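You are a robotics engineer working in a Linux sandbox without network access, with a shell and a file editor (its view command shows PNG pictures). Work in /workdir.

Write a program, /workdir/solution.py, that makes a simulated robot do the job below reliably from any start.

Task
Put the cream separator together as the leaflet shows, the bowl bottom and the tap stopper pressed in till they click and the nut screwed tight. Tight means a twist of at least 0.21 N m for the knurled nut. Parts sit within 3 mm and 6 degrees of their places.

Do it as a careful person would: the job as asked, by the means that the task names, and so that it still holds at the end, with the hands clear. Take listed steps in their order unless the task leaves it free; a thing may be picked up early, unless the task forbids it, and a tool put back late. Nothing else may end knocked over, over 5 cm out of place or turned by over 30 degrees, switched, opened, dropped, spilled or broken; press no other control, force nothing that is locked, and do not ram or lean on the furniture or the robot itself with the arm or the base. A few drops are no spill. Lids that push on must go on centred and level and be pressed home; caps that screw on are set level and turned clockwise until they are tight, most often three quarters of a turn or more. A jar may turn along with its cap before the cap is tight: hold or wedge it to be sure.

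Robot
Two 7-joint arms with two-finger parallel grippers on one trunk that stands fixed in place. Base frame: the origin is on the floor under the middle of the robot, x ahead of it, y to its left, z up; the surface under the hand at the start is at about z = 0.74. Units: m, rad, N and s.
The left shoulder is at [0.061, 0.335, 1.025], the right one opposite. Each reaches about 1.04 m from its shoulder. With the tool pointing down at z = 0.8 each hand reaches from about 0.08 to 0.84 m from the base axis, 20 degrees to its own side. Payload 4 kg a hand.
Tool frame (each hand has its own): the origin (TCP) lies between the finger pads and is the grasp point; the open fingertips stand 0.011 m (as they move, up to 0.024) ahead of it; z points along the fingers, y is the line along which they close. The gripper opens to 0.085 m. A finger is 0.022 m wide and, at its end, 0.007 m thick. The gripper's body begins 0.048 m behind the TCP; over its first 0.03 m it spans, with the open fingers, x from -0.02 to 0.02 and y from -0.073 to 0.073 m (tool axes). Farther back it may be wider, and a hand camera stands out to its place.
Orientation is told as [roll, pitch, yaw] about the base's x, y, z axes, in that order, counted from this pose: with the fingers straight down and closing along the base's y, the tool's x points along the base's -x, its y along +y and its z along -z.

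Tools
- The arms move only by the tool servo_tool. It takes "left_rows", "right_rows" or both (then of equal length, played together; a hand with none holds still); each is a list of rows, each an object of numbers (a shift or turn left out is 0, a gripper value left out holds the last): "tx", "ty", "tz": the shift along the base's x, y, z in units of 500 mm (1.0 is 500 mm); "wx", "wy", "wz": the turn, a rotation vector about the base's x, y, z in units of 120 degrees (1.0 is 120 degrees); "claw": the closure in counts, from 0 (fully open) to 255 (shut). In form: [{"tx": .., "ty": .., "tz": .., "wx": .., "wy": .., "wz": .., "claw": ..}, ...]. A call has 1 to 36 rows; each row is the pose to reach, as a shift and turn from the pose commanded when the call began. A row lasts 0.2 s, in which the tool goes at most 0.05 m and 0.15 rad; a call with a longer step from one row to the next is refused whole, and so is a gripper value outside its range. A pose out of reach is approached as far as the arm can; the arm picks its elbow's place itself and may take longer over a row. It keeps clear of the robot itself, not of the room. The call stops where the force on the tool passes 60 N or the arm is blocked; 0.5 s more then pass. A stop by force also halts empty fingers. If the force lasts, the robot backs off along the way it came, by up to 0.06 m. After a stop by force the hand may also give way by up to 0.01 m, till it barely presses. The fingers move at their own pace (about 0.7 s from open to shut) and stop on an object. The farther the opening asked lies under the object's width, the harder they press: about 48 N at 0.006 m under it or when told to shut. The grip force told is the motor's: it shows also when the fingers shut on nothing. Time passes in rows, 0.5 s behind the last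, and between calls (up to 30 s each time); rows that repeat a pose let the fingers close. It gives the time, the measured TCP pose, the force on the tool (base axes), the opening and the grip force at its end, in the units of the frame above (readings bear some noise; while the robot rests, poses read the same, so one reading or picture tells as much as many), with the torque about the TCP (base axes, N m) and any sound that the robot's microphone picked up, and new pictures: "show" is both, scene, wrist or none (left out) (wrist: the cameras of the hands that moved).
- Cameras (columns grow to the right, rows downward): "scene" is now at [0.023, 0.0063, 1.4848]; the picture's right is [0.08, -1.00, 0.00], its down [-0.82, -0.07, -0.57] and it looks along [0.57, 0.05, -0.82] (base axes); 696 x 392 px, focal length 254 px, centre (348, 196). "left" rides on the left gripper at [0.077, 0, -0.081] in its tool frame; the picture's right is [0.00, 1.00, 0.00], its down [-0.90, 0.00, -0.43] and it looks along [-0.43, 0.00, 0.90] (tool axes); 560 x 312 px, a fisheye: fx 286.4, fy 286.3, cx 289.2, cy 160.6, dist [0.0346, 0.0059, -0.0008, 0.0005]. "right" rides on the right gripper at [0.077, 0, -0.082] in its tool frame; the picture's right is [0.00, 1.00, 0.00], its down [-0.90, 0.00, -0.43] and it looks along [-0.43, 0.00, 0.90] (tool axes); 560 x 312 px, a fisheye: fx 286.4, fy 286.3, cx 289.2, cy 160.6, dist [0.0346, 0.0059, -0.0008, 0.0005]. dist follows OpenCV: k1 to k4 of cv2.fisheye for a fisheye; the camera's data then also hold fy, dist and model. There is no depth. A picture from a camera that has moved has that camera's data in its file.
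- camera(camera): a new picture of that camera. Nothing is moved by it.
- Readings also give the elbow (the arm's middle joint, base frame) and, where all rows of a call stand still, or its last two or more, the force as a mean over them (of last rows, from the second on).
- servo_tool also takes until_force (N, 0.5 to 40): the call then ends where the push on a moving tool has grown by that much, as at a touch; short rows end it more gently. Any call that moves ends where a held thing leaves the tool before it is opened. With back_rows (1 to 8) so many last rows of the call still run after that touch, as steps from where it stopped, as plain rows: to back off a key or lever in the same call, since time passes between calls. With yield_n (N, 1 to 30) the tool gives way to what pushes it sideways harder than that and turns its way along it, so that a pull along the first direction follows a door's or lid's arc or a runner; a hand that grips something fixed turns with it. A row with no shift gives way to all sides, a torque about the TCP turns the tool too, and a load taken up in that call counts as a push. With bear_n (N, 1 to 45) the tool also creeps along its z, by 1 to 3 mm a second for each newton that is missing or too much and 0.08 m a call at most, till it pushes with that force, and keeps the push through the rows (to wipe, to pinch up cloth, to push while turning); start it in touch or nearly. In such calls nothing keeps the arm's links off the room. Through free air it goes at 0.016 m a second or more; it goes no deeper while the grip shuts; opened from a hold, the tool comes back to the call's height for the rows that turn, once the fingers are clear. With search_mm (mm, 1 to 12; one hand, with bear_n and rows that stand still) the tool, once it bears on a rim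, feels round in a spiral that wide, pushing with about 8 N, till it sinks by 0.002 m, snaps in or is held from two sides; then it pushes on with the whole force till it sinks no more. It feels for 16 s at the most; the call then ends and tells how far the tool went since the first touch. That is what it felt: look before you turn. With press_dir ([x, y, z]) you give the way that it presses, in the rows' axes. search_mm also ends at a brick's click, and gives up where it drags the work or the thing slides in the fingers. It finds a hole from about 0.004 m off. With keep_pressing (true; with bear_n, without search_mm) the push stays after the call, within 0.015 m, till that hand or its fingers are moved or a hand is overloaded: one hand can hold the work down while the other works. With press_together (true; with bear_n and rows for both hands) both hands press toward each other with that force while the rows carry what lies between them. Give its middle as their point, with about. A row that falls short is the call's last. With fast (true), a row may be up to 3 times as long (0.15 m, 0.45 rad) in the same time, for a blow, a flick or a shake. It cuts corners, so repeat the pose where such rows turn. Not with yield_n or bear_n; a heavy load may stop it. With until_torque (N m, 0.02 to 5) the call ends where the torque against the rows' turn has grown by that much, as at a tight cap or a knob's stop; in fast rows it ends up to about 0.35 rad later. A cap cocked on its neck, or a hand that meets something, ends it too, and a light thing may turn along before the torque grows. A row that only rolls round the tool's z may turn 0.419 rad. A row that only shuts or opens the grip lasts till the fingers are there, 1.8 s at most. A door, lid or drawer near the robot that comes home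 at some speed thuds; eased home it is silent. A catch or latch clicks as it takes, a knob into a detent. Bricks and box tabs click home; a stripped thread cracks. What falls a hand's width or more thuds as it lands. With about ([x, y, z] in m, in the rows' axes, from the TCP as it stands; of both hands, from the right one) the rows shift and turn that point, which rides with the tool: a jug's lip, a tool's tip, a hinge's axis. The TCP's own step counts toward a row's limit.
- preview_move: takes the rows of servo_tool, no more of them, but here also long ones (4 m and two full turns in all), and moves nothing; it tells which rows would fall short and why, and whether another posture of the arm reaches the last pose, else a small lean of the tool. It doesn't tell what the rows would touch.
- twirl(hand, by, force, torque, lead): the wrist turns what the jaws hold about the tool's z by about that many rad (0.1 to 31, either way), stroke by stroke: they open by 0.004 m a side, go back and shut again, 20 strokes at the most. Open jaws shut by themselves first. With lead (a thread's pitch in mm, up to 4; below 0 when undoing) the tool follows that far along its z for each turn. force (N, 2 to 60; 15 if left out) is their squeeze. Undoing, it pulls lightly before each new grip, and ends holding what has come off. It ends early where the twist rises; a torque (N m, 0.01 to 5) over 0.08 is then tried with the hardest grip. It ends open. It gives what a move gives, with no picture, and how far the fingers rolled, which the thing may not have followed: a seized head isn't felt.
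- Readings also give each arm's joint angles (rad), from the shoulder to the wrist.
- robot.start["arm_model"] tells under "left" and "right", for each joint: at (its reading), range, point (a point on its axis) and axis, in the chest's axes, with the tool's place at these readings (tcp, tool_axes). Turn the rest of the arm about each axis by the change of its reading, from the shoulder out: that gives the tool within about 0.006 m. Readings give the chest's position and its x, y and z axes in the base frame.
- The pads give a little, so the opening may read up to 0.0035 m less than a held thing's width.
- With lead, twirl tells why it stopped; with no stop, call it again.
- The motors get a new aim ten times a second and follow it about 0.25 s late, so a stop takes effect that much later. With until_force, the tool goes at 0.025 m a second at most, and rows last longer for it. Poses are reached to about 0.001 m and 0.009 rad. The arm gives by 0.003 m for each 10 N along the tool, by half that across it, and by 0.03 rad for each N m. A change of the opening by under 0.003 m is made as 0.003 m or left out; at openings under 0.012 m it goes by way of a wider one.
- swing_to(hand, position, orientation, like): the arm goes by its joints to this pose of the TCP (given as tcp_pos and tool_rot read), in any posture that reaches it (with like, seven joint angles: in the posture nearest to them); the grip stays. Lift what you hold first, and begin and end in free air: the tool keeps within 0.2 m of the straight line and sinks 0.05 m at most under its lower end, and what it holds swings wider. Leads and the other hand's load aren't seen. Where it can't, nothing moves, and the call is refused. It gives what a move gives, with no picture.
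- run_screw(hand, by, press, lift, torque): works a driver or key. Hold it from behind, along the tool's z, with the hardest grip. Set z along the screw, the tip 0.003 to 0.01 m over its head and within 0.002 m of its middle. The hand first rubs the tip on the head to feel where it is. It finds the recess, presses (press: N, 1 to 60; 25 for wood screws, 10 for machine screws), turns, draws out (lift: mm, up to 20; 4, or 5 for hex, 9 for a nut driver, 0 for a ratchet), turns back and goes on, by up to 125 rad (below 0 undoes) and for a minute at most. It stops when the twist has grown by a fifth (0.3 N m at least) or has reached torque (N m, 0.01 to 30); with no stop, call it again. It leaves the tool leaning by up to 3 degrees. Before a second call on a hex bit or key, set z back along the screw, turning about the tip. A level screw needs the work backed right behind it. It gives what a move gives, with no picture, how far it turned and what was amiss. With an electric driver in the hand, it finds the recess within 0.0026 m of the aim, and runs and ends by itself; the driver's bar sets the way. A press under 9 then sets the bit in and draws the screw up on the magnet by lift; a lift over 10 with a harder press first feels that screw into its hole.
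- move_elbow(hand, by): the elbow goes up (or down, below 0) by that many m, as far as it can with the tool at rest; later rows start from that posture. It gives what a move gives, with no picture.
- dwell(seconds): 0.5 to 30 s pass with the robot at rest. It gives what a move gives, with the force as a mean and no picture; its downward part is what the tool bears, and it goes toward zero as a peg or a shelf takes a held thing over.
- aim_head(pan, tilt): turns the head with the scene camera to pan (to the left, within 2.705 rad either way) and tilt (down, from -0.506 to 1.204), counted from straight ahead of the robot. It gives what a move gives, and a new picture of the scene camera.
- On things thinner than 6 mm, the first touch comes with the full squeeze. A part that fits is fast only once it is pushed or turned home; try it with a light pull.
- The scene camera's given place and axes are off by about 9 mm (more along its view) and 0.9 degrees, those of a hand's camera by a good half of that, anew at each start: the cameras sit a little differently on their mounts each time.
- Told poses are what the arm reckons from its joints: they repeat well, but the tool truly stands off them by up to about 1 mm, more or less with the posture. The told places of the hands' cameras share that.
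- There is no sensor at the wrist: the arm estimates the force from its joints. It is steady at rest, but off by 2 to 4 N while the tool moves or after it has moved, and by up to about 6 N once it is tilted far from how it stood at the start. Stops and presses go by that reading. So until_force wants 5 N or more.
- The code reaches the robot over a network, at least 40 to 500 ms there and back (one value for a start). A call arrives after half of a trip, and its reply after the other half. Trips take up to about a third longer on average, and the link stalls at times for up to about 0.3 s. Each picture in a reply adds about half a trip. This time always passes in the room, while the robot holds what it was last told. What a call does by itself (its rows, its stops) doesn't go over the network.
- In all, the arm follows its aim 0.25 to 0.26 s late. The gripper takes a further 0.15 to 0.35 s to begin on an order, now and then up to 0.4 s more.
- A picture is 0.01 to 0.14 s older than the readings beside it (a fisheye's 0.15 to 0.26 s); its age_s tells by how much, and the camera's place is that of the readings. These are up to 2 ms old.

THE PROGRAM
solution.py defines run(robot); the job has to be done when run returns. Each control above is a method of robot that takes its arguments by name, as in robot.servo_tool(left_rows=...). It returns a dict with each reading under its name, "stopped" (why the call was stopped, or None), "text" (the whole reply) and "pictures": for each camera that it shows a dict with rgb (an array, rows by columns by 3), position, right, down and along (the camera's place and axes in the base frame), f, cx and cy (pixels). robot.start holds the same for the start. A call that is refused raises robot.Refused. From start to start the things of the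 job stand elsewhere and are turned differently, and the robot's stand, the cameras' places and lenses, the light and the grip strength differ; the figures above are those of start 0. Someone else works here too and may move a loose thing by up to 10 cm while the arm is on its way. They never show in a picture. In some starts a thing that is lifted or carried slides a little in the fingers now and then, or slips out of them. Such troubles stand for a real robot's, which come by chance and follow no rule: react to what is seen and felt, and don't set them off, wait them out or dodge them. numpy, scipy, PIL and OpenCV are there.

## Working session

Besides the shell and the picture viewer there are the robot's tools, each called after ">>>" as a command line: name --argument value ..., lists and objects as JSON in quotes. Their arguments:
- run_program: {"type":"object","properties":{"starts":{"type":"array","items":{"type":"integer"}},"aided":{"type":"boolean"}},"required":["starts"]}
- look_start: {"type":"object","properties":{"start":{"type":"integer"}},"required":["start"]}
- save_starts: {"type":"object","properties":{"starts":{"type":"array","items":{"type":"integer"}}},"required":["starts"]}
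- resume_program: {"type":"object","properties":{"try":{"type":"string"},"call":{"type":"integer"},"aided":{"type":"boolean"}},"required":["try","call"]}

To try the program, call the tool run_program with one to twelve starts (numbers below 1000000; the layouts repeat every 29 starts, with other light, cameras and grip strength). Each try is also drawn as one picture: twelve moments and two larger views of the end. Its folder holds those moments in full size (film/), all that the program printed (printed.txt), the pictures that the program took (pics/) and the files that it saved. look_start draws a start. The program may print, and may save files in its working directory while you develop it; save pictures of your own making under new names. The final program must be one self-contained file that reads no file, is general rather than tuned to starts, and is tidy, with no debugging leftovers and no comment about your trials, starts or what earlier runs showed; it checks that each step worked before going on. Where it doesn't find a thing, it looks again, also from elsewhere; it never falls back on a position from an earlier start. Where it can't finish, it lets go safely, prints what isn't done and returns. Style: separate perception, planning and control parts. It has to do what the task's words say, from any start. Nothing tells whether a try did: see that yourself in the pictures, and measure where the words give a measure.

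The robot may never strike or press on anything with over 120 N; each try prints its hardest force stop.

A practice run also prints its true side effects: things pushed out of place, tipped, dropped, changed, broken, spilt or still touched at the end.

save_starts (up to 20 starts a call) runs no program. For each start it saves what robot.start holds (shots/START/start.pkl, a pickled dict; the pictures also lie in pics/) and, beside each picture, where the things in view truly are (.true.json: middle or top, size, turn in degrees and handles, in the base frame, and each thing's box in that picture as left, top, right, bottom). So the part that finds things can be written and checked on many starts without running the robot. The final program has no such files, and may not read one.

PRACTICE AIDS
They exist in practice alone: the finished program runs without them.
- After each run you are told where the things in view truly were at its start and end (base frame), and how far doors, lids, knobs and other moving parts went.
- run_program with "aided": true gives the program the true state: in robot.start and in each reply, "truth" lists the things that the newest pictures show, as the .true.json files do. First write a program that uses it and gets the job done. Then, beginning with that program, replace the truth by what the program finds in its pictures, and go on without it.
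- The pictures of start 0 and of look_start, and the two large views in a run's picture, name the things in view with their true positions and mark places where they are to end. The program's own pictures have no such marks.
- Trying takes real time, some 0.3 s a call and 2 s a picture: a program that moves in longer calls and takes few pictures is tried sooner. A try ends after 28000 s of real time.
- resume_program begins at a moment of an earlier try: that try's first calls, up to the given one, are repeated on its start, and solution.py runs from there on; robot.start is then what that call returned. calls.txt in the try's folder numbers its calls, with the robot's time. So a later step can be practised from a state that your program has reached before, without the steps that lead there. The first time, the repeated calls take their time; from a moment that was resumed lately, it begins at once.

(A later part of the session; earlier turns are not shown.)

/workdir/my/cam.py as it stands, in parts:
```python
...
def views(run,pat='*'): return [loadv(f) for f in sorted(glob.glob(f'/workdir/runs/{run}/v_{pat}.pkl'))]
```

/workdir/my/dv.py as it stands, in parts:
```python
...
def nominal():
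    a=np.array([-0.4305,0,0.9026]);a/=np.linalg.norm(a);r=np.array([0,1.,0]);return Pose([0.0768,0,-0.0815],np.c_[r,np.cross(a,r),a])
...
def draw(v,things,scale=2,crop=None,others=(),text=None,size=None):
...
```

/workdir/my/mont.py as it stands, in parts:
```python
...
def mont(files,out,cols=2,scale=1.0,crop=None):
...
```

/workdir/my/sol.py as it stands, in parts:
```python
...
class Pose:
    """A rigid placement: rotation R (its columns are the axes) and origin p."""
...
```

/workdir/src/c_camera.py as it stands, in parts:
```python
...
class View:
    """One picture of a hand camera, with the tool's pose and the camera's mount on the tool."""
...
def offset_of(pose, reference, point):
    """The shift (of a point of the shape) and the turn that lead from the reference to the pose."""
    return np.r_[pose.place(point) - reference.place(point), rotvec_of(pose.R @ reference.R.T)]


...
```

```bash
cd /workdir; cat src/a_geometry.py src/b_shapes.py
```

```text
"""Assembles a hand-cranked cream separator with a two-armed robot.

The file has five parts: geometry and shapes, perception, planning, control, and the job itself.
Lengths are in metres unless a table says millimetres.
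"""
import itertools
from dataclasses import dataclass, field

import cv2
import numpy as np
from scipy.spatial.transform import Rotation

MM = 0.001
DEG = np.pi / 180
UP = np.array([0.0, 0.0, 1.0])
HANDS = ("left", "right")


# ======================================================================================
# Geometry
# ======================================================================================

def unit(v):
    v = np.asarray(v, float)
    return v / (np.linalg.norm(v, axis=-1, keepdims=True) + 1e-12)


def turn(rotvec):
    return Rotation.from_rotvec(rotvec).as_matrix()


def rotvec_of(matrix):
    return Rotation.from_matrix(matrix).as_rotvec()


def turn_z(angle):
    c, s = np.cos(angle), np.sin(angle)
    return np.array([[c, -s, 0.0], [s, c, 0.0], [0.0, 0.0, 1.0]])


def turn_y(angle):
    c, s = np.cos(angle), np.sin(angle)
    return np.array([[c, 0.0, s], [0.0, 1.0, 0.0], [-s, 0.0, c]])


def angle_between(a, b):
    return float(np.arctan2(np.linalg.norm(np.cross(a, b)), np.dot(a, b)))


def swing(a, b):
    """Rotation vector of the shortest turn from direction a to direction b."""
    return unit(np.cross(a, b)) * angle_between(a, b)


def wrap(angle):
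    return (angle + np.pi) % (2 * np.pi) - np.pi


def heading(v):
    return float(np.arctan2(v[1], v[0]))


def level(angle):
    return np.array([np.cos(angle), np.sin(angle), 0.0])


class Pose:
    """A rigid placement: rotation R (its columns are the axes) and origin p."""

    __slots__ = ("R", "p")

    def __init__(self, p=(0.0, 0.0, 0.0), R=None):
        self.p = np.array(p, float)
        self.R = np.eye(3) if R is None else np.asarray(R, float)

    def __matmul__(self, other):
        return Pose(self.p + self.R @ other.p, self.R @ other.R)

    def inverse(self):
        return Pose(-self.R.T @ self.p, self.R.T)

    def place(self, points):
        return np.asarray(points, float) @ self.R.T + self.p

    def local(self, points):
        return (np.asarray(points, float) - self.p) @ self.R

    def shifted(self, shift):
        return Pose(self.p + shift, self.R)

    def raised(self, height):
        return self.shifted(height * UP)

    def turned(self, rotation, about):
        return Pose(about + rotation @ (self.p - about), rotation @ self.R)

    @property
    def axis(self):
        return self.R[:, 2]

    @property
    def tilt(self):
        return angle_between(self.axis, UP)

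    @property
    def yaw(self):
        return heading(self.R[:, 0])


class Lathe:
    """A solid of revolution about z.

    The outline runs counter-clockwise in the (r, z) plane, in millimetres. A third number at
    a corner tells how well that crease shows in a picture when it is not part of the contour.
    """

    def __init__(self, colour, outline, frame=None):
        table = np.array([(*corner, 0.0)[:3] for corner in outline], float)
        self.colour = colour
        self.frame = frame or Pose()
        self.start = table[:, :2] * MM
        self.crease = table[:, 2]
        self.step = np.roll(self.start, -1, axis=0) - self.start
        self.length = np.linalg.norm(self.step, axis=1)
        self.normal = np.c_[self.step[:, 1], -self.step[:, 0]] / self.length[:, None]
        self.real = (self.start[:, 0] > 0) | (self.step[:, 0] != 0)

    def distance(self, points):
        """Signed distance from points in the shape's frame to the solid."""
        q = self.frame.local(points)
        dr = np.hypot(q[..., 0], q[..., 1])[..., None] + 1e-9 - self.start[:, 0]
        dz = q[..., 2:] - self.start[:, 1]
        sr, sz = self.step.T
        along = np.clip((dr * sr + dz * sz) / self.length ** 2, 0, 1)
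        gap = np.hypot(dr - along * sr, dz - along * sz)[..., self.real].min(-1)
        crossed = ((dz < 0) != (dz < sz)) & (dr < sr * dz / np.where(sz == 0, 1, sz))
        return np.where(crossed.sum(-1) % 2 == 1, -gap, gap)

    def hides(self, points, eye):
        """Which of the points the solid hides from the eye."""
        p = self.frame.local(points)
        d = self.frame.local(eye) - p
        span = np.linalg.norm(d, axis=1, keepdims=True)
        d /= span
        r0, z0 = self.start[self.real].T
        sr, sz = self.step[self.real].T
        sz = np.where(sz == 0, 2e-5, sz)
        r_at, r_rate = r0 + sr / sz * (p[:, 2:] - z0), sr / sz * d[:, 2:]
        a = (d[:, :2] ** 2).sum(1, keepdims=True) - r_rate ** 2 + 1e-15
        b = (p[:, :2] * d[:, :2]).sum(1, keepdims=True) - r_at * r_rate
        c = (p[:, :2] ** 2).sum(1, keepdims=True) - r_at ** 2
        square = b * b - a * c
        root = np.sqrt(np.maximum(square, 0))
        hidden = np.zeros(len(p), bool)
        for s in ((-b - root) / a, (-b + root) / a):
            share = (p[:, 2:] + s * d[:, 2:] - z0) / sz
            hidden |= ((square > 0) & (s > MM) & (s < span) & (share >= 0) & (share <= 1)).any(1)
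        return hidden

    def edges(self, eye, spacing):
        """Points, tangents and weights along the creases and contours that face the eye."""
        e = self.frame.local(eye)
        corner = np.nonzero(self.start[:, 0] > 0)[0]
        count = np.clip(2 * np.pi * self.start[corner, 0] / spacing, 10, 72).astype(int)
        i = np.repeat(corner, count)
        angle = np.concatenate([(np.arange(n) + 0.37 * k) * 2 * np.pi / n for k, n in enumerate(count)])
        cos, sin = np.cos(angle), np.sin(angle)
        r, z = self.start[i].T
        sight = np.c_[e[0] * cos + e[1] * sin - r, e[2] - z]
        after, before = (sight * self.normal[i]).sum(1) > 0, (sight * self.normal[i - 1]).sum(1) > 0
        weight = np.where(after != before, 1.0, self.crease[i] * after)
        out = unit(self.normal[i] + self.normal[i - 1])
        rows = [np.c_[r * cos, r * sin, z, -sin, cos, 0 * z, out[:, 0] * cos, out[:, 0] * sin, out[:, 1],
                      weight][weight > 0]]
        for k in np.nonzero((self.normal[:, 0] > 0.05) & (self.length > 3 * MM))[0]:
            (r0, z0), (nr, nz), (tr, tz) = self.start[k], self.normal[k], self.step[k] / self.length[k]
            cosine = (nr * r0 - nz * (e[2] - z0)) / (nr * np.hypot(e[0], e[1]) + 1e-12)
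            if abs(cosine) < 0.98:
                n = int(np.clip(self.length[k] / spacing, 1, 24))
                r, z = (self.start[k] + self.step[k] * (np.arange(n)[:, None] + 0.5) / n).T
                for side in (-1, 1):
                    c, s, _ = level(heading(e) + side * np.arccos(cosine))
                    rest = np.tile([tr * c, tr * s, tz, nr * c, nr * s, nz, 1.0], (n, 1))
                    rows.append(np.c_[r * c, r * s, z, rest])
        rows = np.vstack(rows)
        R = self.frame.R
        return self.frame.place(rows[:, :3]), rows[:, 3:6] @ R.T, rows[:, 6:9] @ R.T, rows[:, 9]

    def surface(self, spacing):
        """Points spread over the surface, with their normals."""
        rows = []
        for k in np.nonzero(self.real)[0]:
            rings = max(1, round(self.length[k] / spacing))
            for j in range(rings):
                r, z = self.start[k] + self.step[k] * (j + 0.5) / rings
                n = max(3, round(2 * np.pi * r / spacing * min(1.0, self.length[k] / spacing)))
                angle = (np.arange(n) + 0.37 * (j + k)) * 2 * np.pi / n
                cos, sin, (nr, nz) = np.cos(angle), np.sin(angle), self.normal[k]
                rows.append(np.c_[r * cos, r * sin, np.full(n, z), nr * cos, nr * sin, np.full(n, nz)])
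        rows = np.vstack(rows)
        return self.frame.place(rows[:, :3]), rows[:, 3:] @ self.frame.R.T

    def corners(self, spacing):
        """Points around every circle of the outline."""
        rings = []
        for r, z in self.start:
            angle = np.linspace(0, 2 * np.pi, max(8, round(2 * np.pi * r / spacing)), endpoint=False)
            rings.append(np.c_[r * np.cos(angle), r * np.sin(angle), np.full(len(angle), z)])
        return self.frame.place(np.vstack(rings))


class Box:
    """A box between two opposite corners, given in millimetres."""

    def __init__(self, colour, low, high, frame=None, crease=0.0):
        low, high = np.array(low) * MM, np.array(high) * MM
        self.colour, self.crease = colour, crease
        self.half = np.abs(high - low) / 2
        self.frame = (frame or Pose()) @ Pose((low + high) / 2)

    def distance(self, points):
        q = np.abs(self.frame.local(points)) - self.half
        return np.linalg.norm(np.maximum(q, 0), axis=-1) + np.minimum(q.max(-1), 0)

    def hides(self, points, eye):
        p = self.frame.local(points)
        d = self.frame.local(eye) - p + 1e-12
        a, b = (-self.half - p) / d, (self.half - p) / d
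        enter, leave = np.minimum(a, b).max(1), np.maximum(a, b).min(1)
        return (enter < leave) & (leave * np.linalg.norm(d, axis=1) > MM) & (enter < 1)

    def edges(self, eye, spacing):
        e, axes, rows = self.frame.local(eye), np.eye(3), [np.zeros((0, 10))]
        for k, si, sj in itertools.product(range(3), (-1, 1), (-1, 1)):
            i, j = (k + 1) % 3, (k + 2) % 3
            facing = int(si * e[i] > self.half[i]) + int(sj * e[j] > self.half[j])
            weight = (0.0, 1.0, self.crease)[facing]
            if weight:
                n = int(np.clip(2 * self.half[k] / spacing, 1, 40))
                out = si * axes[i] + sj * axes[j]
                points = (out + axes[k] * ((2 * np.arange(n)[:, None] + 1) / n - 1)) * self.half
                rows.append(np.c_[points, np.tile([*axes[k], *unit(out), weight], (n, 1))])
        rows = np.vstack(rows)
        R = self.frame.R
        return self.frame.place(rows[:, :3]), rows[:, 3:6] @ R.T, rows[:, 6:9] @ R.T, rows[:, 9]

    def surface(self, spacing):
        counts = np.maximum(1, np.round(2 * self.half / spacing)).astype(int)
        ticks = [(2 * np.arange(n) + 1) / n - 1 for n in counts]
        points, normals = [], []
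        for k, side in itertools.product(range(3), (-1, 1)):
            grid = np.array(list(itertools.product(*[[side] if i == k else ticks[i] for i in range(3)])))
            points.append(grid * self.half)
            normals.append(np.tile(side * np.eye(3)[k], (len(grid), 1)))
        return self.frame.place(np.vstack(points)), np.vstack(normals) @ self.frame.R.T

    def corners(self, spacing):
        """Points along the twelve edges."""
        ticks = [np.linspace(-1, 1, max(2, int(np.ceil(2 * h / spacing)) + 1)) for h in self.half]
        grid = np.array(list(itertools.product(*ticks)))
        return self.frame.place(grid[(np.abs(grid) == 1).sum(1) >= 2] * self.half)


class Shape:
    """The union of solids. Those in `plain` take up room but are not matched in pictures."""

    def __init__(self, solids, plain=(), symmetric=True):
        self.seen, self.solids, self.symmetric = list(solids), [*solids, *plain], symmetric
        self.hull = np.vstack([s.corners(12 * MM) for s in self.solids])
        self.centre = (self.hull.min(0) + self.hull.max(0)) / 2
        self.radius = np.linalg.norm(self.hull - self.centre, axis=1).max()
        self.height = self.hull[:, 2].max()
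        self.spacing = float(np.clip(self.radius / 12, 2 * MM, 12 * MM))
        skins = [s.surface(1.5 * self.spacing) for s in self.seen]
        self.skin = np.vstack([points for points, _ in skins])
        self.skin_normal = np.vstack([normals for _, normals in skins])
        self.skin_colour = np.concatenate([[s.colour] * len(points) for s, (points, _) in zip(self.seen, skins)])

    def distance(self, points):
        return np.min([s.distance(points) for s in self.solids], axis=0)

    def hides(self, points, eye):
        return np.any([s.hides(points, eye) for s in self.solids], axis=0)

    def edges(self, eye, spacing=None):
        """Visible edge points with their tangents, outward directions and weights."""
        parts = zip(*(s.edges(eye, spacing or self.spacing) for s in self.seen))
        points, tangents, out, weight = (np.concatenate(part) for part in parts)
        keep = ~self.hides(points + 0.2 * MM * out, eye)
        return points[keep], tangents[keep], out[keep], weight[keep]

    def visible_skin(self, eye, most=120):
        facing = np.nonzero((unit(eye - self.skin) * self.skin_normal).sum(1) > 0.3)[0]
        facing = facing[::len(facing) // most + 1]
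        facing = facing[~self.hides(self.skin[facing] + 0.3 * MM * self.skin_normal[facing], eye)]
        return self.skin[facing], self.skin_colour[facing]


@dataclass(eq=False)
class Thing:
    """A shape at a place."""

    name: str
    shape: Shape
    pose: Pose
    score: float = 0.0

    @property
    def centre(self):
        return self.pose.place(self.shape.centre)

    def at(self, pose):
        return Thing(self.name, self.shape, pose)

    def distance(self, points):
        return self.shape.distance(self.pose.local(points))

    def hides(self, points, eye):
        to_centre, rays = self.centre - eye, unit(points - eye)
        near = np.linalg.norm(np.cross(rays, to_centre), axis=1) < self.shape.radius
        hidden = np.zeros(len(points), bool)
        if near.any():
            hidden[near] = self.shape.hides(self.pose.local(points[near]), self.pose.local(eye))
        return hidden


# ======================================================================================
# Shapes of the parts, the fixtures and the gripper (millimetres)
# ======================================================================================

TEAL, WOOD, RED, ORANGE, YELLOW, BRASS, BLUE, WHITE, STEEL, BLACK = range(10)


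def rod(colour, radius, start, end):
    start, end = np.array(start, float), np.array(end, float)
    length = np.linalg.norm(end - start)
    return Lathe(colour, [(0, 0), (radius, 0), (radius, length), (0, length)],
                 Pose(start * MM, turn(swing(UP, end - start))))


SHAPES = {
    "bowl bottom": Shape([
        Lathe(STEEL, [(0, 11), (5.3, 11), (5.3, 1.5), (6.8, 0, .5), (37, 0, .6), (37, 11, .6), (29.5, 11),
                      (29.5, 14, .3), (6.3, 14), (6.3, 88), (4.8, 90), (0, 90)])]),
    "rubber ring": Shape([Lathe(RED, [(30, 0), (36, 0), (36, 5), (30, 5)])]),
    "milk distributor": Shape([
        Lathe(BRASS, [(7.3, 2), (9.3, 0), (27, 0), (27, 1.5), (13.5, 16, .3), (10.25, 16), (10.25, 50, .6),
                      (7.3, 50, .8)])]),
    "cone disc": Shape([
        Lathe(STEEL, [(11, 14), (13, 13.6), (26.6, 0), (28, 1.4), (13.5, 16.4, .8), (11, 16.4, .8)])]),
    "necked disc": Shape([
        Lathe(BLUE, [(11, 14), (13, 13.6), (26.6, 0), (28, 1.4), (14.3, 15.5), (14.3, 28.3, .3),
                     (11, 28.3, .6)])]),
    "bowl hood": Shape([
        Lathe(STEEL, [(7, 58), (16, 57), (16, 48), (32, 33), (32, 0, .5), (36, 0, .5), (36, 35, .6), (19, 50, .4),
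                      (19, 62, .8), (7, 62, 1)])]),
    "knurled nut": Shape([Lathe(BRASS, [(6.6, 0, 1), (16, 0, .6), (16, 13, .6), (6.6, 13, 1)])]),
    "skim milk spout": Shape([
        Lathe(WHITE, [(28, 63), (51, 36), (51, 0), (54, 0), (54, 6), (58.5, 6), (58.5, 68, .3), (55.5, 68, .4),
                      (55.5, 36), (28, 66, .3)]),
        rod(WHITE, 7.5, (57, 0, 46), (126.5, 0, 36))], symmetric=False),
    "cream spout": Shape([
        Lathe(YELLOW, [(22.4, 17), (51, 8), (51, 0), (54, 0), (54, 6), (58.5, 6), (58.5, 36, .3), (55.5, 36, .4),
                       (55.5, 10), (22.4, 20, .3)]),
        rod(YELLOW, 7.5, (57, 0, 20), (116.5, 0, 12))], symmetric=False),
    "float chamber": Shape([
        Lathe(STEEL, [(3.9, 7), (51, 7), (51, 0), (54, 0), (54, 6), (58.5, 6), (58.5, 40, .5), (55.5, 40, .6),
                      (55.5, 27, .4), (28.5, 14, .4), (27, 10, .3), (3.9, 10, 1)])]),
    "milk float": Shape([
        Lathe(ORANGE, [(0, 0), (22, 0), (25, 3), (25, 13), (22, 15.5, .2), (6.5, 15.5), (6.5, 25, .3), (0, 25)])]),
    "milk tank": Shape([
        Lathe(STEEL, [(0, 4), (51, 4), (51, 0), (54, 0), (54, 6), (58.5, 6), (86, 36, .4), (88, 92, .6),
                      (86, 92, .6), (83.5, 37, .4), (54.5, 9, .4), (0, 9)]),
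        Lathe(BRASS, [(6.5, 9), (13, 9, .6), (13, 25, .5), (8.5, 25, .5), (6.5, 23)])]),
    "tap stopper": Shape([
        Lathe(WHITE, [(0, 0), (4.6, 0), (6, 2), (6, 88), (0, 88)]),
        Lathe(BLACK, [(0, 88), (11, 88), (11, 104), (0, 104)])]),
    "base": Shape([
        Lathe(RED, [(0, 10), (60, 10), (45, 30), (45, 65), (61, 78), (61, 96, .3), (55, 96, .6), (55, 88, .2),
                    (0, 88)]),
        Box(RED, (-72.5, -67.5, 0), (72.5, 67.5, 10))],
        plain=[rod(RED, 18, (40, 0, 58), (76, 0, 58)), rod(STEEL, 7, (76, 0, 58), (89, 0, 58)),
               rod(STEEL, 5, (83, 0, 58), (83, 48, 78)), rod(WOOD, 10, (88, 48, 78), (135, 48, 78)),
               rod(STEEL, 5, (0, 0, 88), (0, 0, 100))], symmetric=False),
}

PAD_LENGTH = 38 * MM
MAX_GAP = 85 * MM


def fingertip(gap):
    """How far the fingertips stand ahead of the TCP at an opening; they swing on 56.7 mm links."""
    return np.sqrt(56.7 ** 2 - (37 - (MAX_GAP - gap) / MM / 2) ** 2) * MM - 32.3 * MM


def finger_pads(gap):
    half, tip = gap / 2 / MM, fingertip(gap) / MM
    return [Box(BLACK, (-11, side * half, tip - PAD_LENGTH / MM), (11, side * (half + 7), tip), crease=0.7)
            for side in (-1, 1)]


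def finger_links(gap):
    """The backs of the fingers and the links that carry them."""
    half, tip = gap / 2 / MM, fingertip(gap) / MM
    solids = []
    for side in (-1, 1):
        solids.append(Box(BLACK, (-9.5, side * (half + 6), tip - 40), (9.5, side * (half + 14), tip - 6)))
        for width, start, end in ((19.5, (half + 7, tip - 45), (12.7, -81)),
                                  (15, (half + 7, tip - 43), (half + 26, tip - 50)),
                                  (15, (half + 26, tip - 50), (63 + half / 14, tip - 97))):
            start, end = (np.array([0, side * y, z]) for y, z in (start, end))
            frame = Pose(start * MM, turn(swing(UP, end - start)))
            solids.append(Box(BLACK, (-width, -6, -5), (width, 6, np.linalg.norm(end - start) + 5), frame))
    return solids


HAND_BODY = [
    Box(BLACK, (-16, -26, -100), (16, 26, -48)),
    Box(BLACK, (-20, -42, -100), (20, 42, -66)),
    rod(BLACK, 39, (0, 0, -150), (0, 0, -98)),
    Box(BLACK, (-56, -19, -124), (-27, 19, -81)),
    Box(BLACK, (63, -16, -118), (101, 16, -81)),
    Box(WHITE, (35, -46, -165), (86, 46, -123)),
    rod(WHITE, 48, (0, 0, -350), (0, 0, -150)),
]
```

```bash
cd /workdir; cat src/c_camera.py src/e_kinematics.py src/g_control.py
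```

```text
# ======================================================================================
# Perception: pictures, and fitting shapes to the edges in them
# ======================================================================================

class View:
    """One picture of a hand camera, with the tool's pose and the camera's mount on the tool."""

    def __init__(self, picture, tool, mount, gap):
        self.rgb = np.ascontiguousarray(picture["rgb"]).astype(np.float32)
        self.focal = np.array([picture["f"], picture.get("fy", picture["f"])])
        self.middle = np.array([picture["cx"], picture["cy"]])
        self.distortion = np.array(picture["dist"], float)
        self.size = np.array(self.rgb.shape[1::-1])
        self.tool, self.mount, self.gap = tool, mount, gap
        self.cache = {}

    @property
    def camera(self):
        return self.tool @ self.mount

    def _bend(self, angle):
        k, square = self.distortion, angle * angle
        return 1 + square * (k[0] + square * (k[1] + square * (k[2] + square * k[3])))

    def project(self, points):
        q = self.camera.local(points)
        off_axis = np.hypot(q[..., 0], q[..., 1]) + 1e-12
        angle = np.minimum(np.arctan2(off_axis, q[..., 2]), 1.6)
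        return self.middle + self.focal * q[..., :2] * (angle * self._bend(angle) / off_axis)[..., None]

    def slopes(self, points):
        """Pixels of the points, and how they change with each world coordinate (n x 2 x 3)."""
        pixels = self.project(points[:, None] + 1e-5 * np.vstack([np.zeros(3), np.eye(3)]))
        return pixels[:, 0], (pixels[:, 1:] - pixels[:, :1]).transpose(0, 2, 1) / 1e-5

    def rays(self, pixels):
        q = (np.asarray(pixels, float) - self.middle) / self.focal
        bent = np.linalg.norm(q, axis=-1, keepdims=True) + 1e-12
        angle = bent
        for _ in range(6):
            angle = bent / self._bend(angle)
        return np.concatenate([q / bent * np.sin(angle), np.cos(angle)], -1) @ self.camera.R.T

    def at_height(self, pixels, height):
        eye, rays = self.camera.p, self.rays(pixels)
        return eye + rays * ((height - eye[2]) / np.minimum(rays[..., 2:], -1e-3))

    @property
    def open_mask(self):
        """Pixels that the hand's own fingers do not cover."""
        if "open" not in self.cache:
            mask = np.ones(self.size[::-1], np.uint8)
            for solid in finger_pads(self.gap) + finger_links(self.gap):
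                outline = cv2.convexHull(self.project(self.tool.place(solid.corners(0.02))).astype(np.float32))
                cv2.fillConvexPoly(mask, np.round(outline).astype(np.int32), 0)
            self.cache["open"] = cv2.erode(mask, np.ones((7, 7), np.uint8), borderValue=0) > 0
        return self.cache["open"]

    def index(self, pixels):
        """Row and column of the nearest pixels; what lies outside goes to the border."""
        column, row = np.moveaxis(np.clip(np.round(pixels), 0, self.size - 1).astype(np.intp), -1, 0)
        return row, column

    def shows(self, pixels):
        return self.open_mask[self.index(pixels)]

    def sample(self, pixels):
        pixels = pixels.astype(np.float32)
        return cv2.remap(self.rgb, pixels[..., 0], pixels[..., 1], cv2.INTER_LINEAR, borderMode=cv2.BORDER_REPLICATE)


@dataclass
class Matches:
    """Edge points of a shape, each with the way to the picture's nearest edge."""

    points: np.ndarray
    slope: np.ndarray
    miss: np.ndarray
    strength: np.ndarray
    weight: np.ndarray

    def rows(self, about):
        """How the miss shrinks with a shift and a turn of the shape."""
        return np.c_[self.slope, np.cross(self.points - about, self.slope)]

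    def trust(self, reach):
        return self.weight * self.strength / (1 + (self.miss / max(0.6, reach / 3)) ** 2)


def match_edges(view, thing, reach, others=(), behind_fingers=True):
    """Looks across each visible edge of the thing, up to `reach` pixels, for an edge in the picture."""
    eye = view.camera.p
    points, tangents, _, weight = thing.shape.edges(thing.pose.local(eye))
    points, tangents = thing.pose.place(points), tangents @ thing.pose.R.T
    pixels, slopes = view.slopes(points)
    keep = view.shows(pixels) if behind_fingers else np.all((pixels > 3) & (pixels < view.size - 4), axis=1)
    for other in others:
        keep &= ~other.hides(points, eye)
    if not keep.any():
        return Matches(np.zeros((0, 3)), np.zeros((0, 3)), *np.zeros((3, 0)))
    points, pixels, slopes, weight = points[keep], pixels[keep], slopes[keep], weight[keep]
    along = np.einsum("nij,nj->ni", slopes, tangents[keep])
    stretch = np.linalg.norm(along, axis=1)
    weight = weight * np.clip(stretch * thing.shape.spacing / 3, 0, 1)
    along = unit(along)
    across = np.c_[along[:, 1], -along[:, 0]]
    offsets = np.arange(-reach - 1, reach + 1.01, 0.5)
    line = pixels[:, None] + offsets[:, None] * across[:, None]
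    profile = sum(view.sample(line + k * along[:, None]) for k in (-1.2, 0, 1.2)) / 3
    brightness = profile.mean((1, 2))[:, None]
    contrast = np.linalg.norm(profile[:, 2:] - profile[:, :-2], axis=2) * np.sqrt(130 / (brightness + 30))
    left, middle, right = contrast[:, :-2], contrast[:, 1:-1], contrast[:, 2:]
    offsets = offsets[2:-2]
    strength = middle ** 2 / (middle ** 2 + 14 ** 2)
    merit = (middle >= left) * (middle > right) * strength * middle ** 0.3 * np.exp(-(offsets / reach) ** 2)
    row, best = np.arange(len(points)), merit.argmax(1)
    left, middle, right = left[row, best], middle[row, best], right[row, best]
    miss = offsets[best] + 0.25 * np.clip((right - left) / (2 * middle - left - right + 1e-6), -1, 1)
    return Matches(points, np.einsum("ni,nij->nj", across, slopes), miss,
                   strength[row, best] * (merit[row, best] > 0), weight)


def stiffness(shift, twist, axes=np.eye(3)):
    """Information matrix of a pose that is known to these deviations along and about the axes."""
    matrix = np.zeros((6, 6))
    for block, deviation in ((slice(0, 3), shift), (slice(3, 6), twist)):
        matrix[block, block] = axes @ np.diag(np.broadcast_to(deviation, 3) ** -2.0) @ axes.T
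    return matrix


def nudged(pose, step, about):
    return pose.turned(turn(step[3:]), about).shifted(step[:3])


def offset_of(pose, reference, point):
    """The shift (of a point of the shape) and the turn that lead from the reference to the pose."""
    return np.r_[pose.place(point) - reference.place(point), rotvec_of(pose.R @ reference.R.T)]


EDGE_NOISE = 1.5


def fit(thing, views, prior, reaches=(6, 4, 3, 2, 2), others=(), anchor=None):
    """Moves the thing so that its edges lie on those in the views, held back by the prior."""
    anchor, centre = anchor or thing.pose, thing.shape.centre
    thing = thing.at(thing.pose)
    for reach in reaches:
        about = thing.centre
        matrix, vector = prior.copy(), -prior @ offset_of(thing.pose, anchor, centre)
        for view in views:
            matches = match_edges(view, thing, reach, others)
            rows, trust = matches.rows(about), matches.trust(reach) / EDGE_NOISE ** 2
            matrix += rows.T @ (rows * trust[:, None])
            vector += rows.T @ (trust * matches.miss)
        thing.pose = nudged(thing.pose, np.linalg.solve(matrix, vector), about)
    return thing


def edge_support(thing, views, others=()):
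    """The share of the thing's visible edges that the views bear out, and how many were visible."""
    found = total = 0.0
    for view in views:
        matches = match_edges(view, thing, 2.5, others)
        found += (matches.weight * matches.strength * np.exp(-(matches.miss / 1.5) ** 2)).sum()
        total += matches.weight.sum()
    return found / (total + 5), total


def calibrate(mount, views, things, priors, finger_views):
    """Adjusts a camera's mount, in place, along with the things that its views show.

    The fingers tie the camera to the tool; things seen from several sides do the rest.
    """
    anchors, told = [thing.pose for thing in things], Pose(mount.p, mount.R)
    blocks = [slice(6 * k, 6 * k + 6) for k in range(1 + len(things) + len(views))]
    wobble = np.zeros((len(views), 6))
    for reach in (16, 12, 9, 7, 7, 6, 4, 3, 2, 2):
        matrix, vector = np.zeros((blocks[-1].stop,) * 2), np.zeros(blocks[-1].stop)

        def hold(block, information, offset):
            matrix[block, block] += information
            vector[block] -= information @ offset

        def mount_rows(view, matches):
            return -matches.rows(view.camera.p) @ np.kron(np.eye(2), view.tool.R)

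        def add(rows, matches, scale=1.0):
            trust = scale * matches.trust(reach) / EDGE_NOISE ** 2
            matrix[:] += rows.T @ (rows * trust[:, None])
            vector[:] += rows.T @ (trust * matches.miss)

        hold(blocks[0], stiffness(5 * MM, 0.01), offset_of(mount, told, np.zeros(3)))
        for block, thing, prior, anchor in zip(blocks[1:], things, priors, anchors):
            hold(block, prior, offset_of(thing.pose, anchor, thing.shape.centre))
        for view in finger_views if reach <= 6 else ():
            fingers = Thing("fingers", Shape(finger_pads(view.gap), plain=finger_links(view.gap)), view.tool)
            fingers.shape.spacing = 1.5 * MM
            matches = match_edges(view, fingers, reach, behind_fingers=False)
            rows = np.zeros((len(matches.miss), len(vector)))
            rows[:, blocks[0]] = mount_rows(view, matches)
            add(rows, matches, FINGER_WEIGHT / len(finger_views))
        for k, view in enumerate(views):
            own = blocks[1 + len(things) + k]
            hold(own, stiffness(0.3 * MM, 0.001), wobble[k])
            told_tool, view.tool = view.tool, nudged(view.tool, wobble[k], view.tool.p)
            for block, thing in zip(blocks[1:], things):
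                matches = match_edges(view, thing, reach, [t for t in things if t is not thing])
                rows = np.zeros((len(matches.miss), len(vector)))
                rows[:, blocks[0]] = mount_rows(view, matches)
                rows[:, block] = matches.rows(thing.centre)
                rows[:, own] = -matches.rows(view.tool.p)
                add(rows, matches)
            view.tool = told_tool
        step = np.linalg.solve(matrix, vector).reshape(-1, 6)
        moved = nudged(mount, step[0], mount.p)
        mount.p, mount.R = moved.p, moved.R
        for thing, change in zip(things, step[1:]):
            thing.pose = nudged(thing.pose, change, thing.centre)
        wobble += step[1 + len(things):]
        for view in (*views, *finger_views):
            view.cache.pop("open", None)
    return wobble


FINGER_WEIGHT = 1.0


# ======================================================================================
# Planning: what the arms reach
# ======================================================================================

TOOL_DOWN = np.diag([-1.0, 1.0, -1.0])


def tool_axes(camera_side, lean=0.0):
    """Tool orientation with the camera toward a heading and the fingers leaning toward that side."""
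    return turn_z(camera_side + np.pi) @ turn_y(lean) @ TOOL_DOWN


class Kinematics:
    """One arm's joints, from the model that the robot tells."""

    STRETCH = 0.734

    def __init__(self, model, chest):
        self.zero = np.array(model["at"])
        self.limit = np.array(model["range"])
        self.points = chest.place(model["point"])
        self.axes = unit(np.array(model["axis"]) @ chest.R.T)
        self.tool = Pose(chest.place(model["tcp"]), chest.R @ Rotation.from_matrix(
            np.array(model["tool_axes"]).T).as_matrix())
        self.shoulder = np.r_[self.points[0, :2], self.points[1, 2]]
        self.upper = np.linalg.norm(self.points[3] - self.points[1])
        self.fore = np.linalg.norm(self.points[5] - self.points[3])
        self.hand = np.linalg.norm(self.tool.p - self.points[5])
        self.mirror = np.sign(self.axes[6] @ self.tool.axis)

    def chain(self, joints):
        """The tool's pose, and each joint's point and axis, at these angles."""
        pose, points, axes = Pose(), np.empty((7, 3)), np.empty((7, 3))
        for k, rotation in enumerate(turn(self.axes * (joints - self.zero)[:, None])):
            points[k], axes[k] = pose.place(self.points[k]), pose.R @ self.axes[k]
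            pose = pose @ Pose(self.points[k] - rotation @ self.points[k], rotation)
        return pose @ self.tool, points, axes

    def track(self, joints, goal, steps=2):
        """The nearest joint angles that bring the tool to the goal, whatever their limits."""
        for _ in range(steps):
            tool, points, axes = self.chain(joints)
            jacobian = np.r_[np.cross(axes, tool.p - points).T, 0.3 * axes.T]
            error = np.r_[goal.p - tool.p, 0.3 * rotvec_of(goal.R @ tool.R.T)]
            change = jacobian.T @ np.linalg.solve(jacobian @ jacobian.T + 2e-4 * np.eye(6), error)
            joints = joints + change * min(1.0, 0.5 / (np.abs(change).max() + 1e-9))
        return joints

    def upright_posture(self, p, R):
        """Joint angles with the elbow at its highest, for one or many tool poses, and the arm's stretch."""
        z, y = R[..., 2], R[..., 1]
        line = p - self.hand * z - self.shoulder
        stretch = np.linalg.norm(line, axis=-1)
        d = np.clip(stretch, 0.15, self.upper + self.fore - 1e-4)
        pan, out = np.arctan2(line[..., 1], line[..., 0]), np.hypot(line[..., 0], line[..., 1])
        lift = np.arctan2(out, line[..., 2]) - np.arccos((self.upper ** 2 + d * d - self.fore ** 2)
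                                                         / (2 * self.upper * d))
        bend = np.arccos((d * d - self.upper ** 2 - self.fore ** 2) / (2 * self.upper * self.fore))
        slope = lift + bend
        fore = np.stack([np.sin(slope) * np.cos(pan), np.sin(slope) * np.sin(pan), np.cos(slope)], -1)
        hinge, wrist = np.stack([-np.sin(pan), np.cos(pan), 0 * pan], -1), unit(np.cross(fore, z))

        def about(axis, a, b):
            return np.arctan2((np.cross(a, b) * axis).sum(-1), (a * b).sum(-1))

        joints = [-self.mirror * pan, lift, 0 * pan, bend, self.mirror * about(fore, hinge, wrist),
                  np.arccos(np.clip((fore * z).sum(-1), -1, 1)), self.mirror * about(z, -wrist, y)]
        return np.stack(joints, -1), stretch

    def strain(self, p, R):
        """How awkward tool poses are for the arm: 0 at ease, infinite where out of reach."""
        joints, stretch = self.upright_posture(p, R)
        _, lift, _, bend, roll, pitch, spin = np.moveaxis(joints, -1, 0)
        overs = ((stretch - 0.68) / 0.04, (bend - 2.15) / 0.25, (pitch - 1.75) / 0.2, (0.45 - pitch) / 0.25,
                 (np.abs(spin) - 2.4) / 0.35, (np.abs(roll) - 1.9) / 0.6, (0.2 - lift) / 0.3)
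        cost = sum(np.maximum(over, 0) ** 2 for over in overs)
        beyond = (stretch > self.STRETCH) | (bend > 2.47) | (pitch > 2.0) | (np.abs(spin) > 2.95) | (
            np.abs(roll) > 2.8)
        return np.where(beyond, np.inf, cost)

    def within_reach(self, pose, stretch=0.715):
        """The pose, drawn level toward the shoulder if it lies too far out."""
        line = pose.p - self.hand * pose.axis - self.shoulder
        out = np.hypot(line[0], line[1])
        allowed = np.sqrt(max(stretch ** 2 - line[2] ** 2, 0.01))
        return pose.shifted(min(0.0, allowed - out) * level(heading(line)))

    def overrun(self, joints, path):
        """How far past their limits the joints would have to go along a path."""
        worst = 0.0
        for pose in path:
            joints = self.track(joints, pose)
            over = np.maximum(joints - self.limit[:, 1], self.limit[:, 0] - joints)
            worst = max(worst, over[[0, 1, 2, 4, 5, 6]].max() + 0.05)
        return worst


def glide(start, end, step=0.04, extra_turns=0):
    """Poses on the way from one pose to another: a straight shift, a lean and a roll about the fingers."""
    lean = swing(start.axis, end.axis)
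    rest = (turn(lean) @ start.R).T @ end.R
    roll = np.arctan2(rest[1, 0], rest[0, 0]) + 2 * np.pi * extra_turns
    count = max(np.linalg.norm(end.p - start.p) / step, (np.linalg.norm(lean) + abs(roll)) / 0.135, 1)
    return [Pose(start.p + (end.p - start.p) * s, turn(lean * s) @ start.R @ turn_z(roll * s))
            for s in np.linspace(0, 1, int(np.ceil(count)) + 1)[1:]]


# ======================================================================================
# Control
# ======================================================================================

class Rig:
    """The robot, its latest readings and its two arms."""

    def __init__(self, robot):
        self.robot = robot
        self.readings = dict(robot.start)
        self.arms = {hand: Arm(self, hand) for hand in HANDS}

    def call(self, tool, **arguments):
        reply = getattr(self.robot, tool)(**arguments)
        self.readings.update(reply)
        return reply


class Arm:
    """One arm with its gripper and camera. `aim` is the pose that it was last told to hold."""

    def __init__(self, rig, hand):
        self.rig, self.hand = rig, hand
        start = rig.readings
        chest = Pose(start["chest position"], np.array(start["chest axes"]).T)
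        self.kinematics = Kinematics(start["arm_model"][hand], chest)
        self.side = 1 if hand == "left" else -1
        picture = start["pictures"][hand]
        axes = Rotation.from_matrix(np.c_[picture["right"], picture["down"], picture["along"]]).as_matrix()
        self.mount = self.pose.inverse() @ Pose(picture["position"], axes)
        self.aim = self.pose

    def read(self, name):
        return np.array(self.rig.readings[f"{self.hand}_{name}"], float)

    @property
    def pose(self):
        return Pose(self.read("tcp_pos"), Rotation.from_euler("xyz", self.read("tool_rot")).as_matrix() @ TOOL_DOWN)

    @property
    def gap(self):
        return float(self.read("finger_gap"))

    @property
    def joints(self):
        return self.read("joint angles")

    def play(self, poses, gap=None, **options):
        """One call of rows through the poses. Returns the reply."""
        rows = []
        for pose in poses:
            shift, twist = (pose.p - self.aim.p) / 0.5, rotvec_of(pose.R @ self.aim.R.T) / (120 * DEG)
            rows.append(dict(zip(("tx", "ty", "tz", "wx", "wy", "wz"), map(float, (*shift, *twist)))))
            if gap is not None:
                rows[-1]["claw"] = int(np.clip(round(255 * (1 - gap / MAX_GAP)), 0, 255))
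        reply = self.rig.call("servo_tool", **{f"{self.hand}_rows": rows}, **options)
        astray = np.linalg.norm(self.pose.p - poses[-1].p) > 8 * MM or np.linalg.norm(
            rotvec_of(self.pose.R @ poses[-1].R.T)) > 0.06
        self.aim = self.pose if reply["stopped"] or astray or "bear_n" in options else poses[-1]
        return reply

    def follow(self, path, gap=None, **options):
        """Goes along a path, in as many calls as it takes. Tells whether it got to the end."""
        while path:
            count = 0
            while count < min(36, len(path)) and np.linalg.norm(rotvec_of(path[count].R @ self.aim.R.T)) < 2.4:
                count += 1
            part, path = path[:count], path[count:]
            self.play(part, gap, **options)
            if self.aim is not part[-1]:
                return False
        return True

    def move(self, goal, gap=None, step=0.04, **options):
        return self.follow(glide(self.aim, goal, step), gap, **options)

    def grip(self, gap):
        self.play([self.aim], gap)

    def rest(self):
        self.play([self.aim] * 2)

    def swing_to(self, goal):
        """Goes by the joints to the goal, in the posture with the elbow up."""
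        like, _ = self.kinematics.upright_posture(goal.p, goal.R)
        try:
            self.rig.call("swing_to", hand=self.hand, position=goal.p.tolist(), like=like.tolist(),
                          orientation=Rotation.from_matrix(goal.R @ TOOL_DOWN).as_euler("xyz").tolist())
        except self.rig.robot.Refused:
            return False
        self.aim = goal if np.linalg.norm(self.pose.p - goal.p) < 3 * MM else self.pose
        return self.aim is goal

    def look(self):
        picture = self.rig.call("camera", camera=self.hand)["pictures"][self.hand]
        return View(picture, self.pose, self.mount, self.gap)
```

View /workdir/start0/pics/000_scene.png

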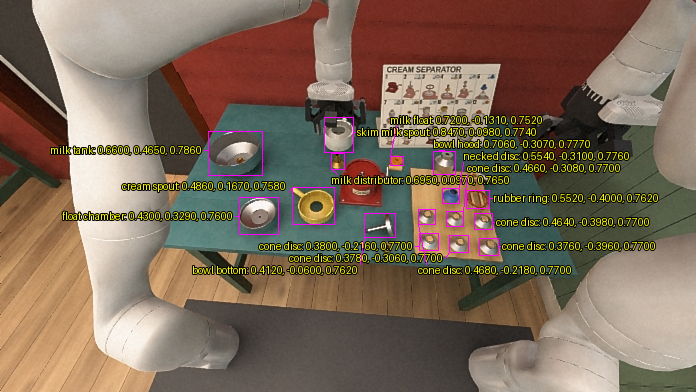

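```bash
cd /workdir; ls runs/008_start14 runs/008_start14/* | head -60; cat my/dv.py my/mont.py my/truth.py my/t1.py; head -c 1500 runs/008_start14/calls.txt
```

```text
runs/008_start14/calls.txt
runs/008_start14/film.png
runs/008_start14/printed.txt
runs/008_start14/solution.py
runs/008_start14/views.pkl

runs/008_start14:
calls.txt
film
film.png
pics
printed.txt
solution.py
views.pkl

runs/008_start14/film:
00_0s.png
01_17s.png
02_29s.png
03_39s.png
04_50s.png
05_60s.png
06_65s.png
07_77s.png
08_91s.png
09_104s.png
10_120s.png
11_136s.png

runs/008_start14/pics:
000_left.json
000_left.png
000_right.json
000_right.png
000_scene.json
000_scene.png
009_left.json
009_left.png
013_left.json
013_left.png
017_left.json
017_left.png
021_left.json
021_left.png
025_left.json
025_left.png
029_left.json
029_left.png
033_left.json
033_left.png
037_left.json
037_left.png
041_left.json
041_left.png
045_left.json
045_left.png
052_right.json
052_right.png
056_right.json
056_right.png
import sys,pickle,glob,time;sys.path.insert(0,'/workdir/my')
import sol;from sol import *
from mont import mont
np.set_printoptions(precision=3,suppress=True,linewidth=170)
R0=np.diag([-1.,1.,-1.])
def rpy2R(r): return Rotation.from_euler('xyz',r).as_matrix()@R0
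def nominal():
    a=np.array([-0.4305,0,0.9026]);a/=np.linalg.norm(a);r=np.array([0,1.,0]);return Pose([0.0768,0,-0.0815],np.c_[r,np.cross(a,r),a])
def oldviews(run,mounts,src='tcp'):
    out=[]
    for f in sorted(glob.glob(f'/workdir/runs/{run}/v_*.pkl')):
        d=pickle.load(open(f,'rb'));h=d['cam']
        if h=='scene':continue
        p=d['pic'];tool=Pose(d[h+'_tcp_pos'],rpy2R(d[h+'_tool_rot']))
        if src!='tcp':
            M=np.c_[p['right'],p['down'],p['along']];u,_,w=np.linalg.svd(M);t2=Pose(p['position'],u@w)@nominal().inverse()
            tool=t2 if src=='cam' else Pose(tool.p,t2.R)
        v=View(p,tool,mounts[h],d[h+'_finger_gap']);v.hand=h;v.name=f.split('/')[-1][2:-4];v.d=d;out.append(v)
    return out
def draw(v,things,scale=2,crop=None,others=(),text=None,size=None):
    im=np.clip(v.rgb[...,::-1],0,255).astype(np.uint8)
    x0=y0=0
    if crop is not None:
        c=v.project(crop[0]);r=int(np.clip(crop[1]/np.linalg.norm(crop[0]-v.camera.p)*286,15,156))
        x0=int(np.clip(c[0]-r,0,560-2*r));y0=int(np.clip(c[1]-r,0,312-2*r));im=im[y0:y0+2*r,x0:x0+2*r]
        scale=(size or 400)/(2*r)
    im=cv2.resize(im,None,fx=scale,fy=scale,interpolation=cv2.INTER_CUBIC)
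    for t in things:
        P,_,_,w=t.shape.edges(t.pose.local(v.camera.p));P=t.pose.place(P)
        for u,k in zip(v.project(P),w):
            q=((u-[x0,y0]+0.5)*scale-0.5)
            cv2.circle(im,(int(round(q[0])),int(round(q[1]))),1 if scale>1.5 else 0,(0,255,0) if k==1 else (255,0,255),-1)
    cv2.putText(im,text or getattr(v,'name',''),(3,12),0,0.45,(0,255,255),1)
    return im
import sys,cv2,numpy as np
def mont(files,out,cols=2,scale=1.0,crop=None):
    ims=[]
    for f in files:
        im=cv2.imread(f) if isinstance(f,str) else f
        if crop: im=im[crop[1]:crop[3],crop[0]:crop[2]]
        im=cv2.resize(im,None,fx=scale,fy=scale,interpolation=cv2.INTER_CUBIC)
        if isinstance(f,str): cv2.putText(im,f[-32:],(3,12),0,0.4,(0,255,255),1)
        ims.append(im)
    h=max(i.shape[0] for i in ims);w=max(i.shape[1] for i in ims)
    rows=(len(ims)+cols-1)//cols
    M=np.zeros((rows*h,cols*w,3),np.uint8)
    for k,i in enumerate(ims): M[k//cols*h:k//cols*h+i.shape[0],k%cols*w:k%cols*w+i.shape[1]]=i
    cv2.imwrite(out,M)
if __name__=='__main__':
    mont(sys.argv[4:],sys.argv[1],int(sys.argv[2]),float(sys.argv[3]))
import json,glob,collections
def things(s):
    d={}
    for f in glob.glob(f'/workdir/shots/{s}/pics/*.true.json'):
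        for t in json.load(open(f))['things']:
            d[(t['name'],tuple(t['centre']))]=t
    return list(d.values())
if __name__=='__main__':
    by=collections.defaultdict(list)
    for s in range(29):
        for t in things(s): by[t['name']].append((s,t))
    for n,l in by.items():
        print(n,len(l),l[0][1]['size'], set(tuple(t['size']) for s,t in l))
        if n in('cone disc','necked disc'): continue
        print('  '+' | '.join(f"{s}:{t['centre'][0]:.2f},{t['centre'][1]:.2f},{t['centre'][2]:.3f} y{t['yaw']:.0f} t{t['tilt']}" for s,t in l))
from dv import *
for src in('tcp','cam'):
  for fw in (1e-6,1,1000):
    sol.FINGER_WEIGHT=fw
    mounts={h:nominal() for h in HANDS};V=oldviews('005_start0',mounts,src)
    for h in HANDS:
        vs=[v for v in V if v.hand==h and 'base' in v.name]
        T=[Thing('base',SHAPES['base'],Pose([0.575,0,0.74],turn_z(-np.pi/2))),Thing('cream',SHAPES['cream spout'],Pose([0.4791,0.1465,0.74],turn_z(52*DEG)))]
        t=time.time()
        w=calibrate(mounts[h],vs,T,[stiffness([.02,.02,.005],[.002,.002,.1])]*2,vs[:2])
        print(src,fw,h,offset_of(mounts[h],nominal(),np.zeros(3))*1000,[t.pose.p*1000 for t in T],round(T[0].pose.yaw/DEG,2),w.std(0)*1000,'%.2f'%edge_support(T[0],vs)[0])
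    if fw==1 and src=='tcp':
        ims=[draw(v,T+[Thing('f',Shape(finger_pads(v.gap),plain=finger_links(v.gap)),v.tool)],1.7) for v in (V[3],V[5],V[7],vs[-1])];mont(ims,'my/a.png',2)
1 0.9 s servo_tool
2 8.1 s swing_to
3 9.4 s servo_tool
4 16.5 s swing_to
5 18.0 s servo_tool
6 19.3 s servo_tool
7 19.7 s camera
8 22.9 s servo_tool
9 25.0 s servo_tool
10 25.4 s camera
11 28.8 s servo_tool
12 30.9 s servo_tool
13 31.3 s camera
14 33.9 s servo_tool
15 35.2 s servo_tool
16 35.6 s camera
17 38.1 s servo_tool
18 39.4 s servo_tool
19 39.8 s camera
20 43.4 s servo_tool
21 44.6 s servo_tool
22 45.0 s camera
23 48.3 s servo_tool
24 49.8 s servo_tool
25 50.1 s camera
26 55.1 s servo_tool
27 56.4 s servo_tool
28 56.8 s camera
29 60.2 s servo_tool
30 61.5 s servo_tool
31 61.9 s camera
32 65.2 s servo_tool
33 66.5 s servo_tool
34 66.9 s camera
35 70.9 s servo_tool
36 75.0 s servo_tool
37 76.5 s servo_tool
38 77.8 s servo_tool
39 78.2 s camera
40 81.4 s servo_tool
41 83.5 s servo_tool
42 83.8 s camera
43 86.5 s servo_tool
44 87.8 s servo_tool
45 88.2 s camera
46 91.4 s servo_tool
47 92.7 s servo_tool
48 93.1 s camera
49 96.3 s servo_tool
50 97.6 s servo_tool
51 98.0 s camera
52 101.5 s servo_tool
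53 103.6 s servo_tool
54 104.0 s camera
55 107.2 s servo_tool
56 108.5 s servo_tool
57 108.9 s camera
58 113.8 s servo_tool
59 115.0 s servo_tool
60 115.4 s camera
61 118.9 s servo_tool
62 120.2 s servo_tool
63 120.6 s camera
64 123.9 s servo_tool
65 125.3 s servo_tool
66 125.7 s camera
67 129.8 s servo_tool
68 134.3 s servo_tool
69 134.7 s preview_move
70 135.1 s preview_move
71 135.5 s preview_move
```

```bash
cd /workdir; cat >> my/dv.py <<'E'
def load(run):
    """survey/calib views of a run"""
    f=glob.glob(f'/workdir/runs/{run}/views.pkl')[0]
    D=pickle.load(open(f,'rb'));mounts={};V=[]
    for d in D:
        m=mounts.setdefault(d['hand'],Pose(*d['mount']))
        v=View(d['pic'],Pose(*d['tool']),m,d['gap']);v.hand=d['hand'];v.name=d['tag'];v.truth=d.get('truth');V.append(v)
    return V,mounts
E
cd my; python -c "
from dv import *
V,m=load('008_start14')
mont([draw(v,[],1) for v in V if v.name=='survey'],'a.png',3)
mont([draw(v,[],1) for v in V if v.name!='survey'],'b.png',3)
print({h:offset_of(m[h],nominal(),np.zeros(3)) for h in m})
"
```

```text
{'left': array([ 0.   ,  0.   , -0.   ,  0.   ,  0.001, -0.001]), 'right': array([ 0.001,  0.   ,  0.001, -0.001, -0.   , -0.001])}
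```

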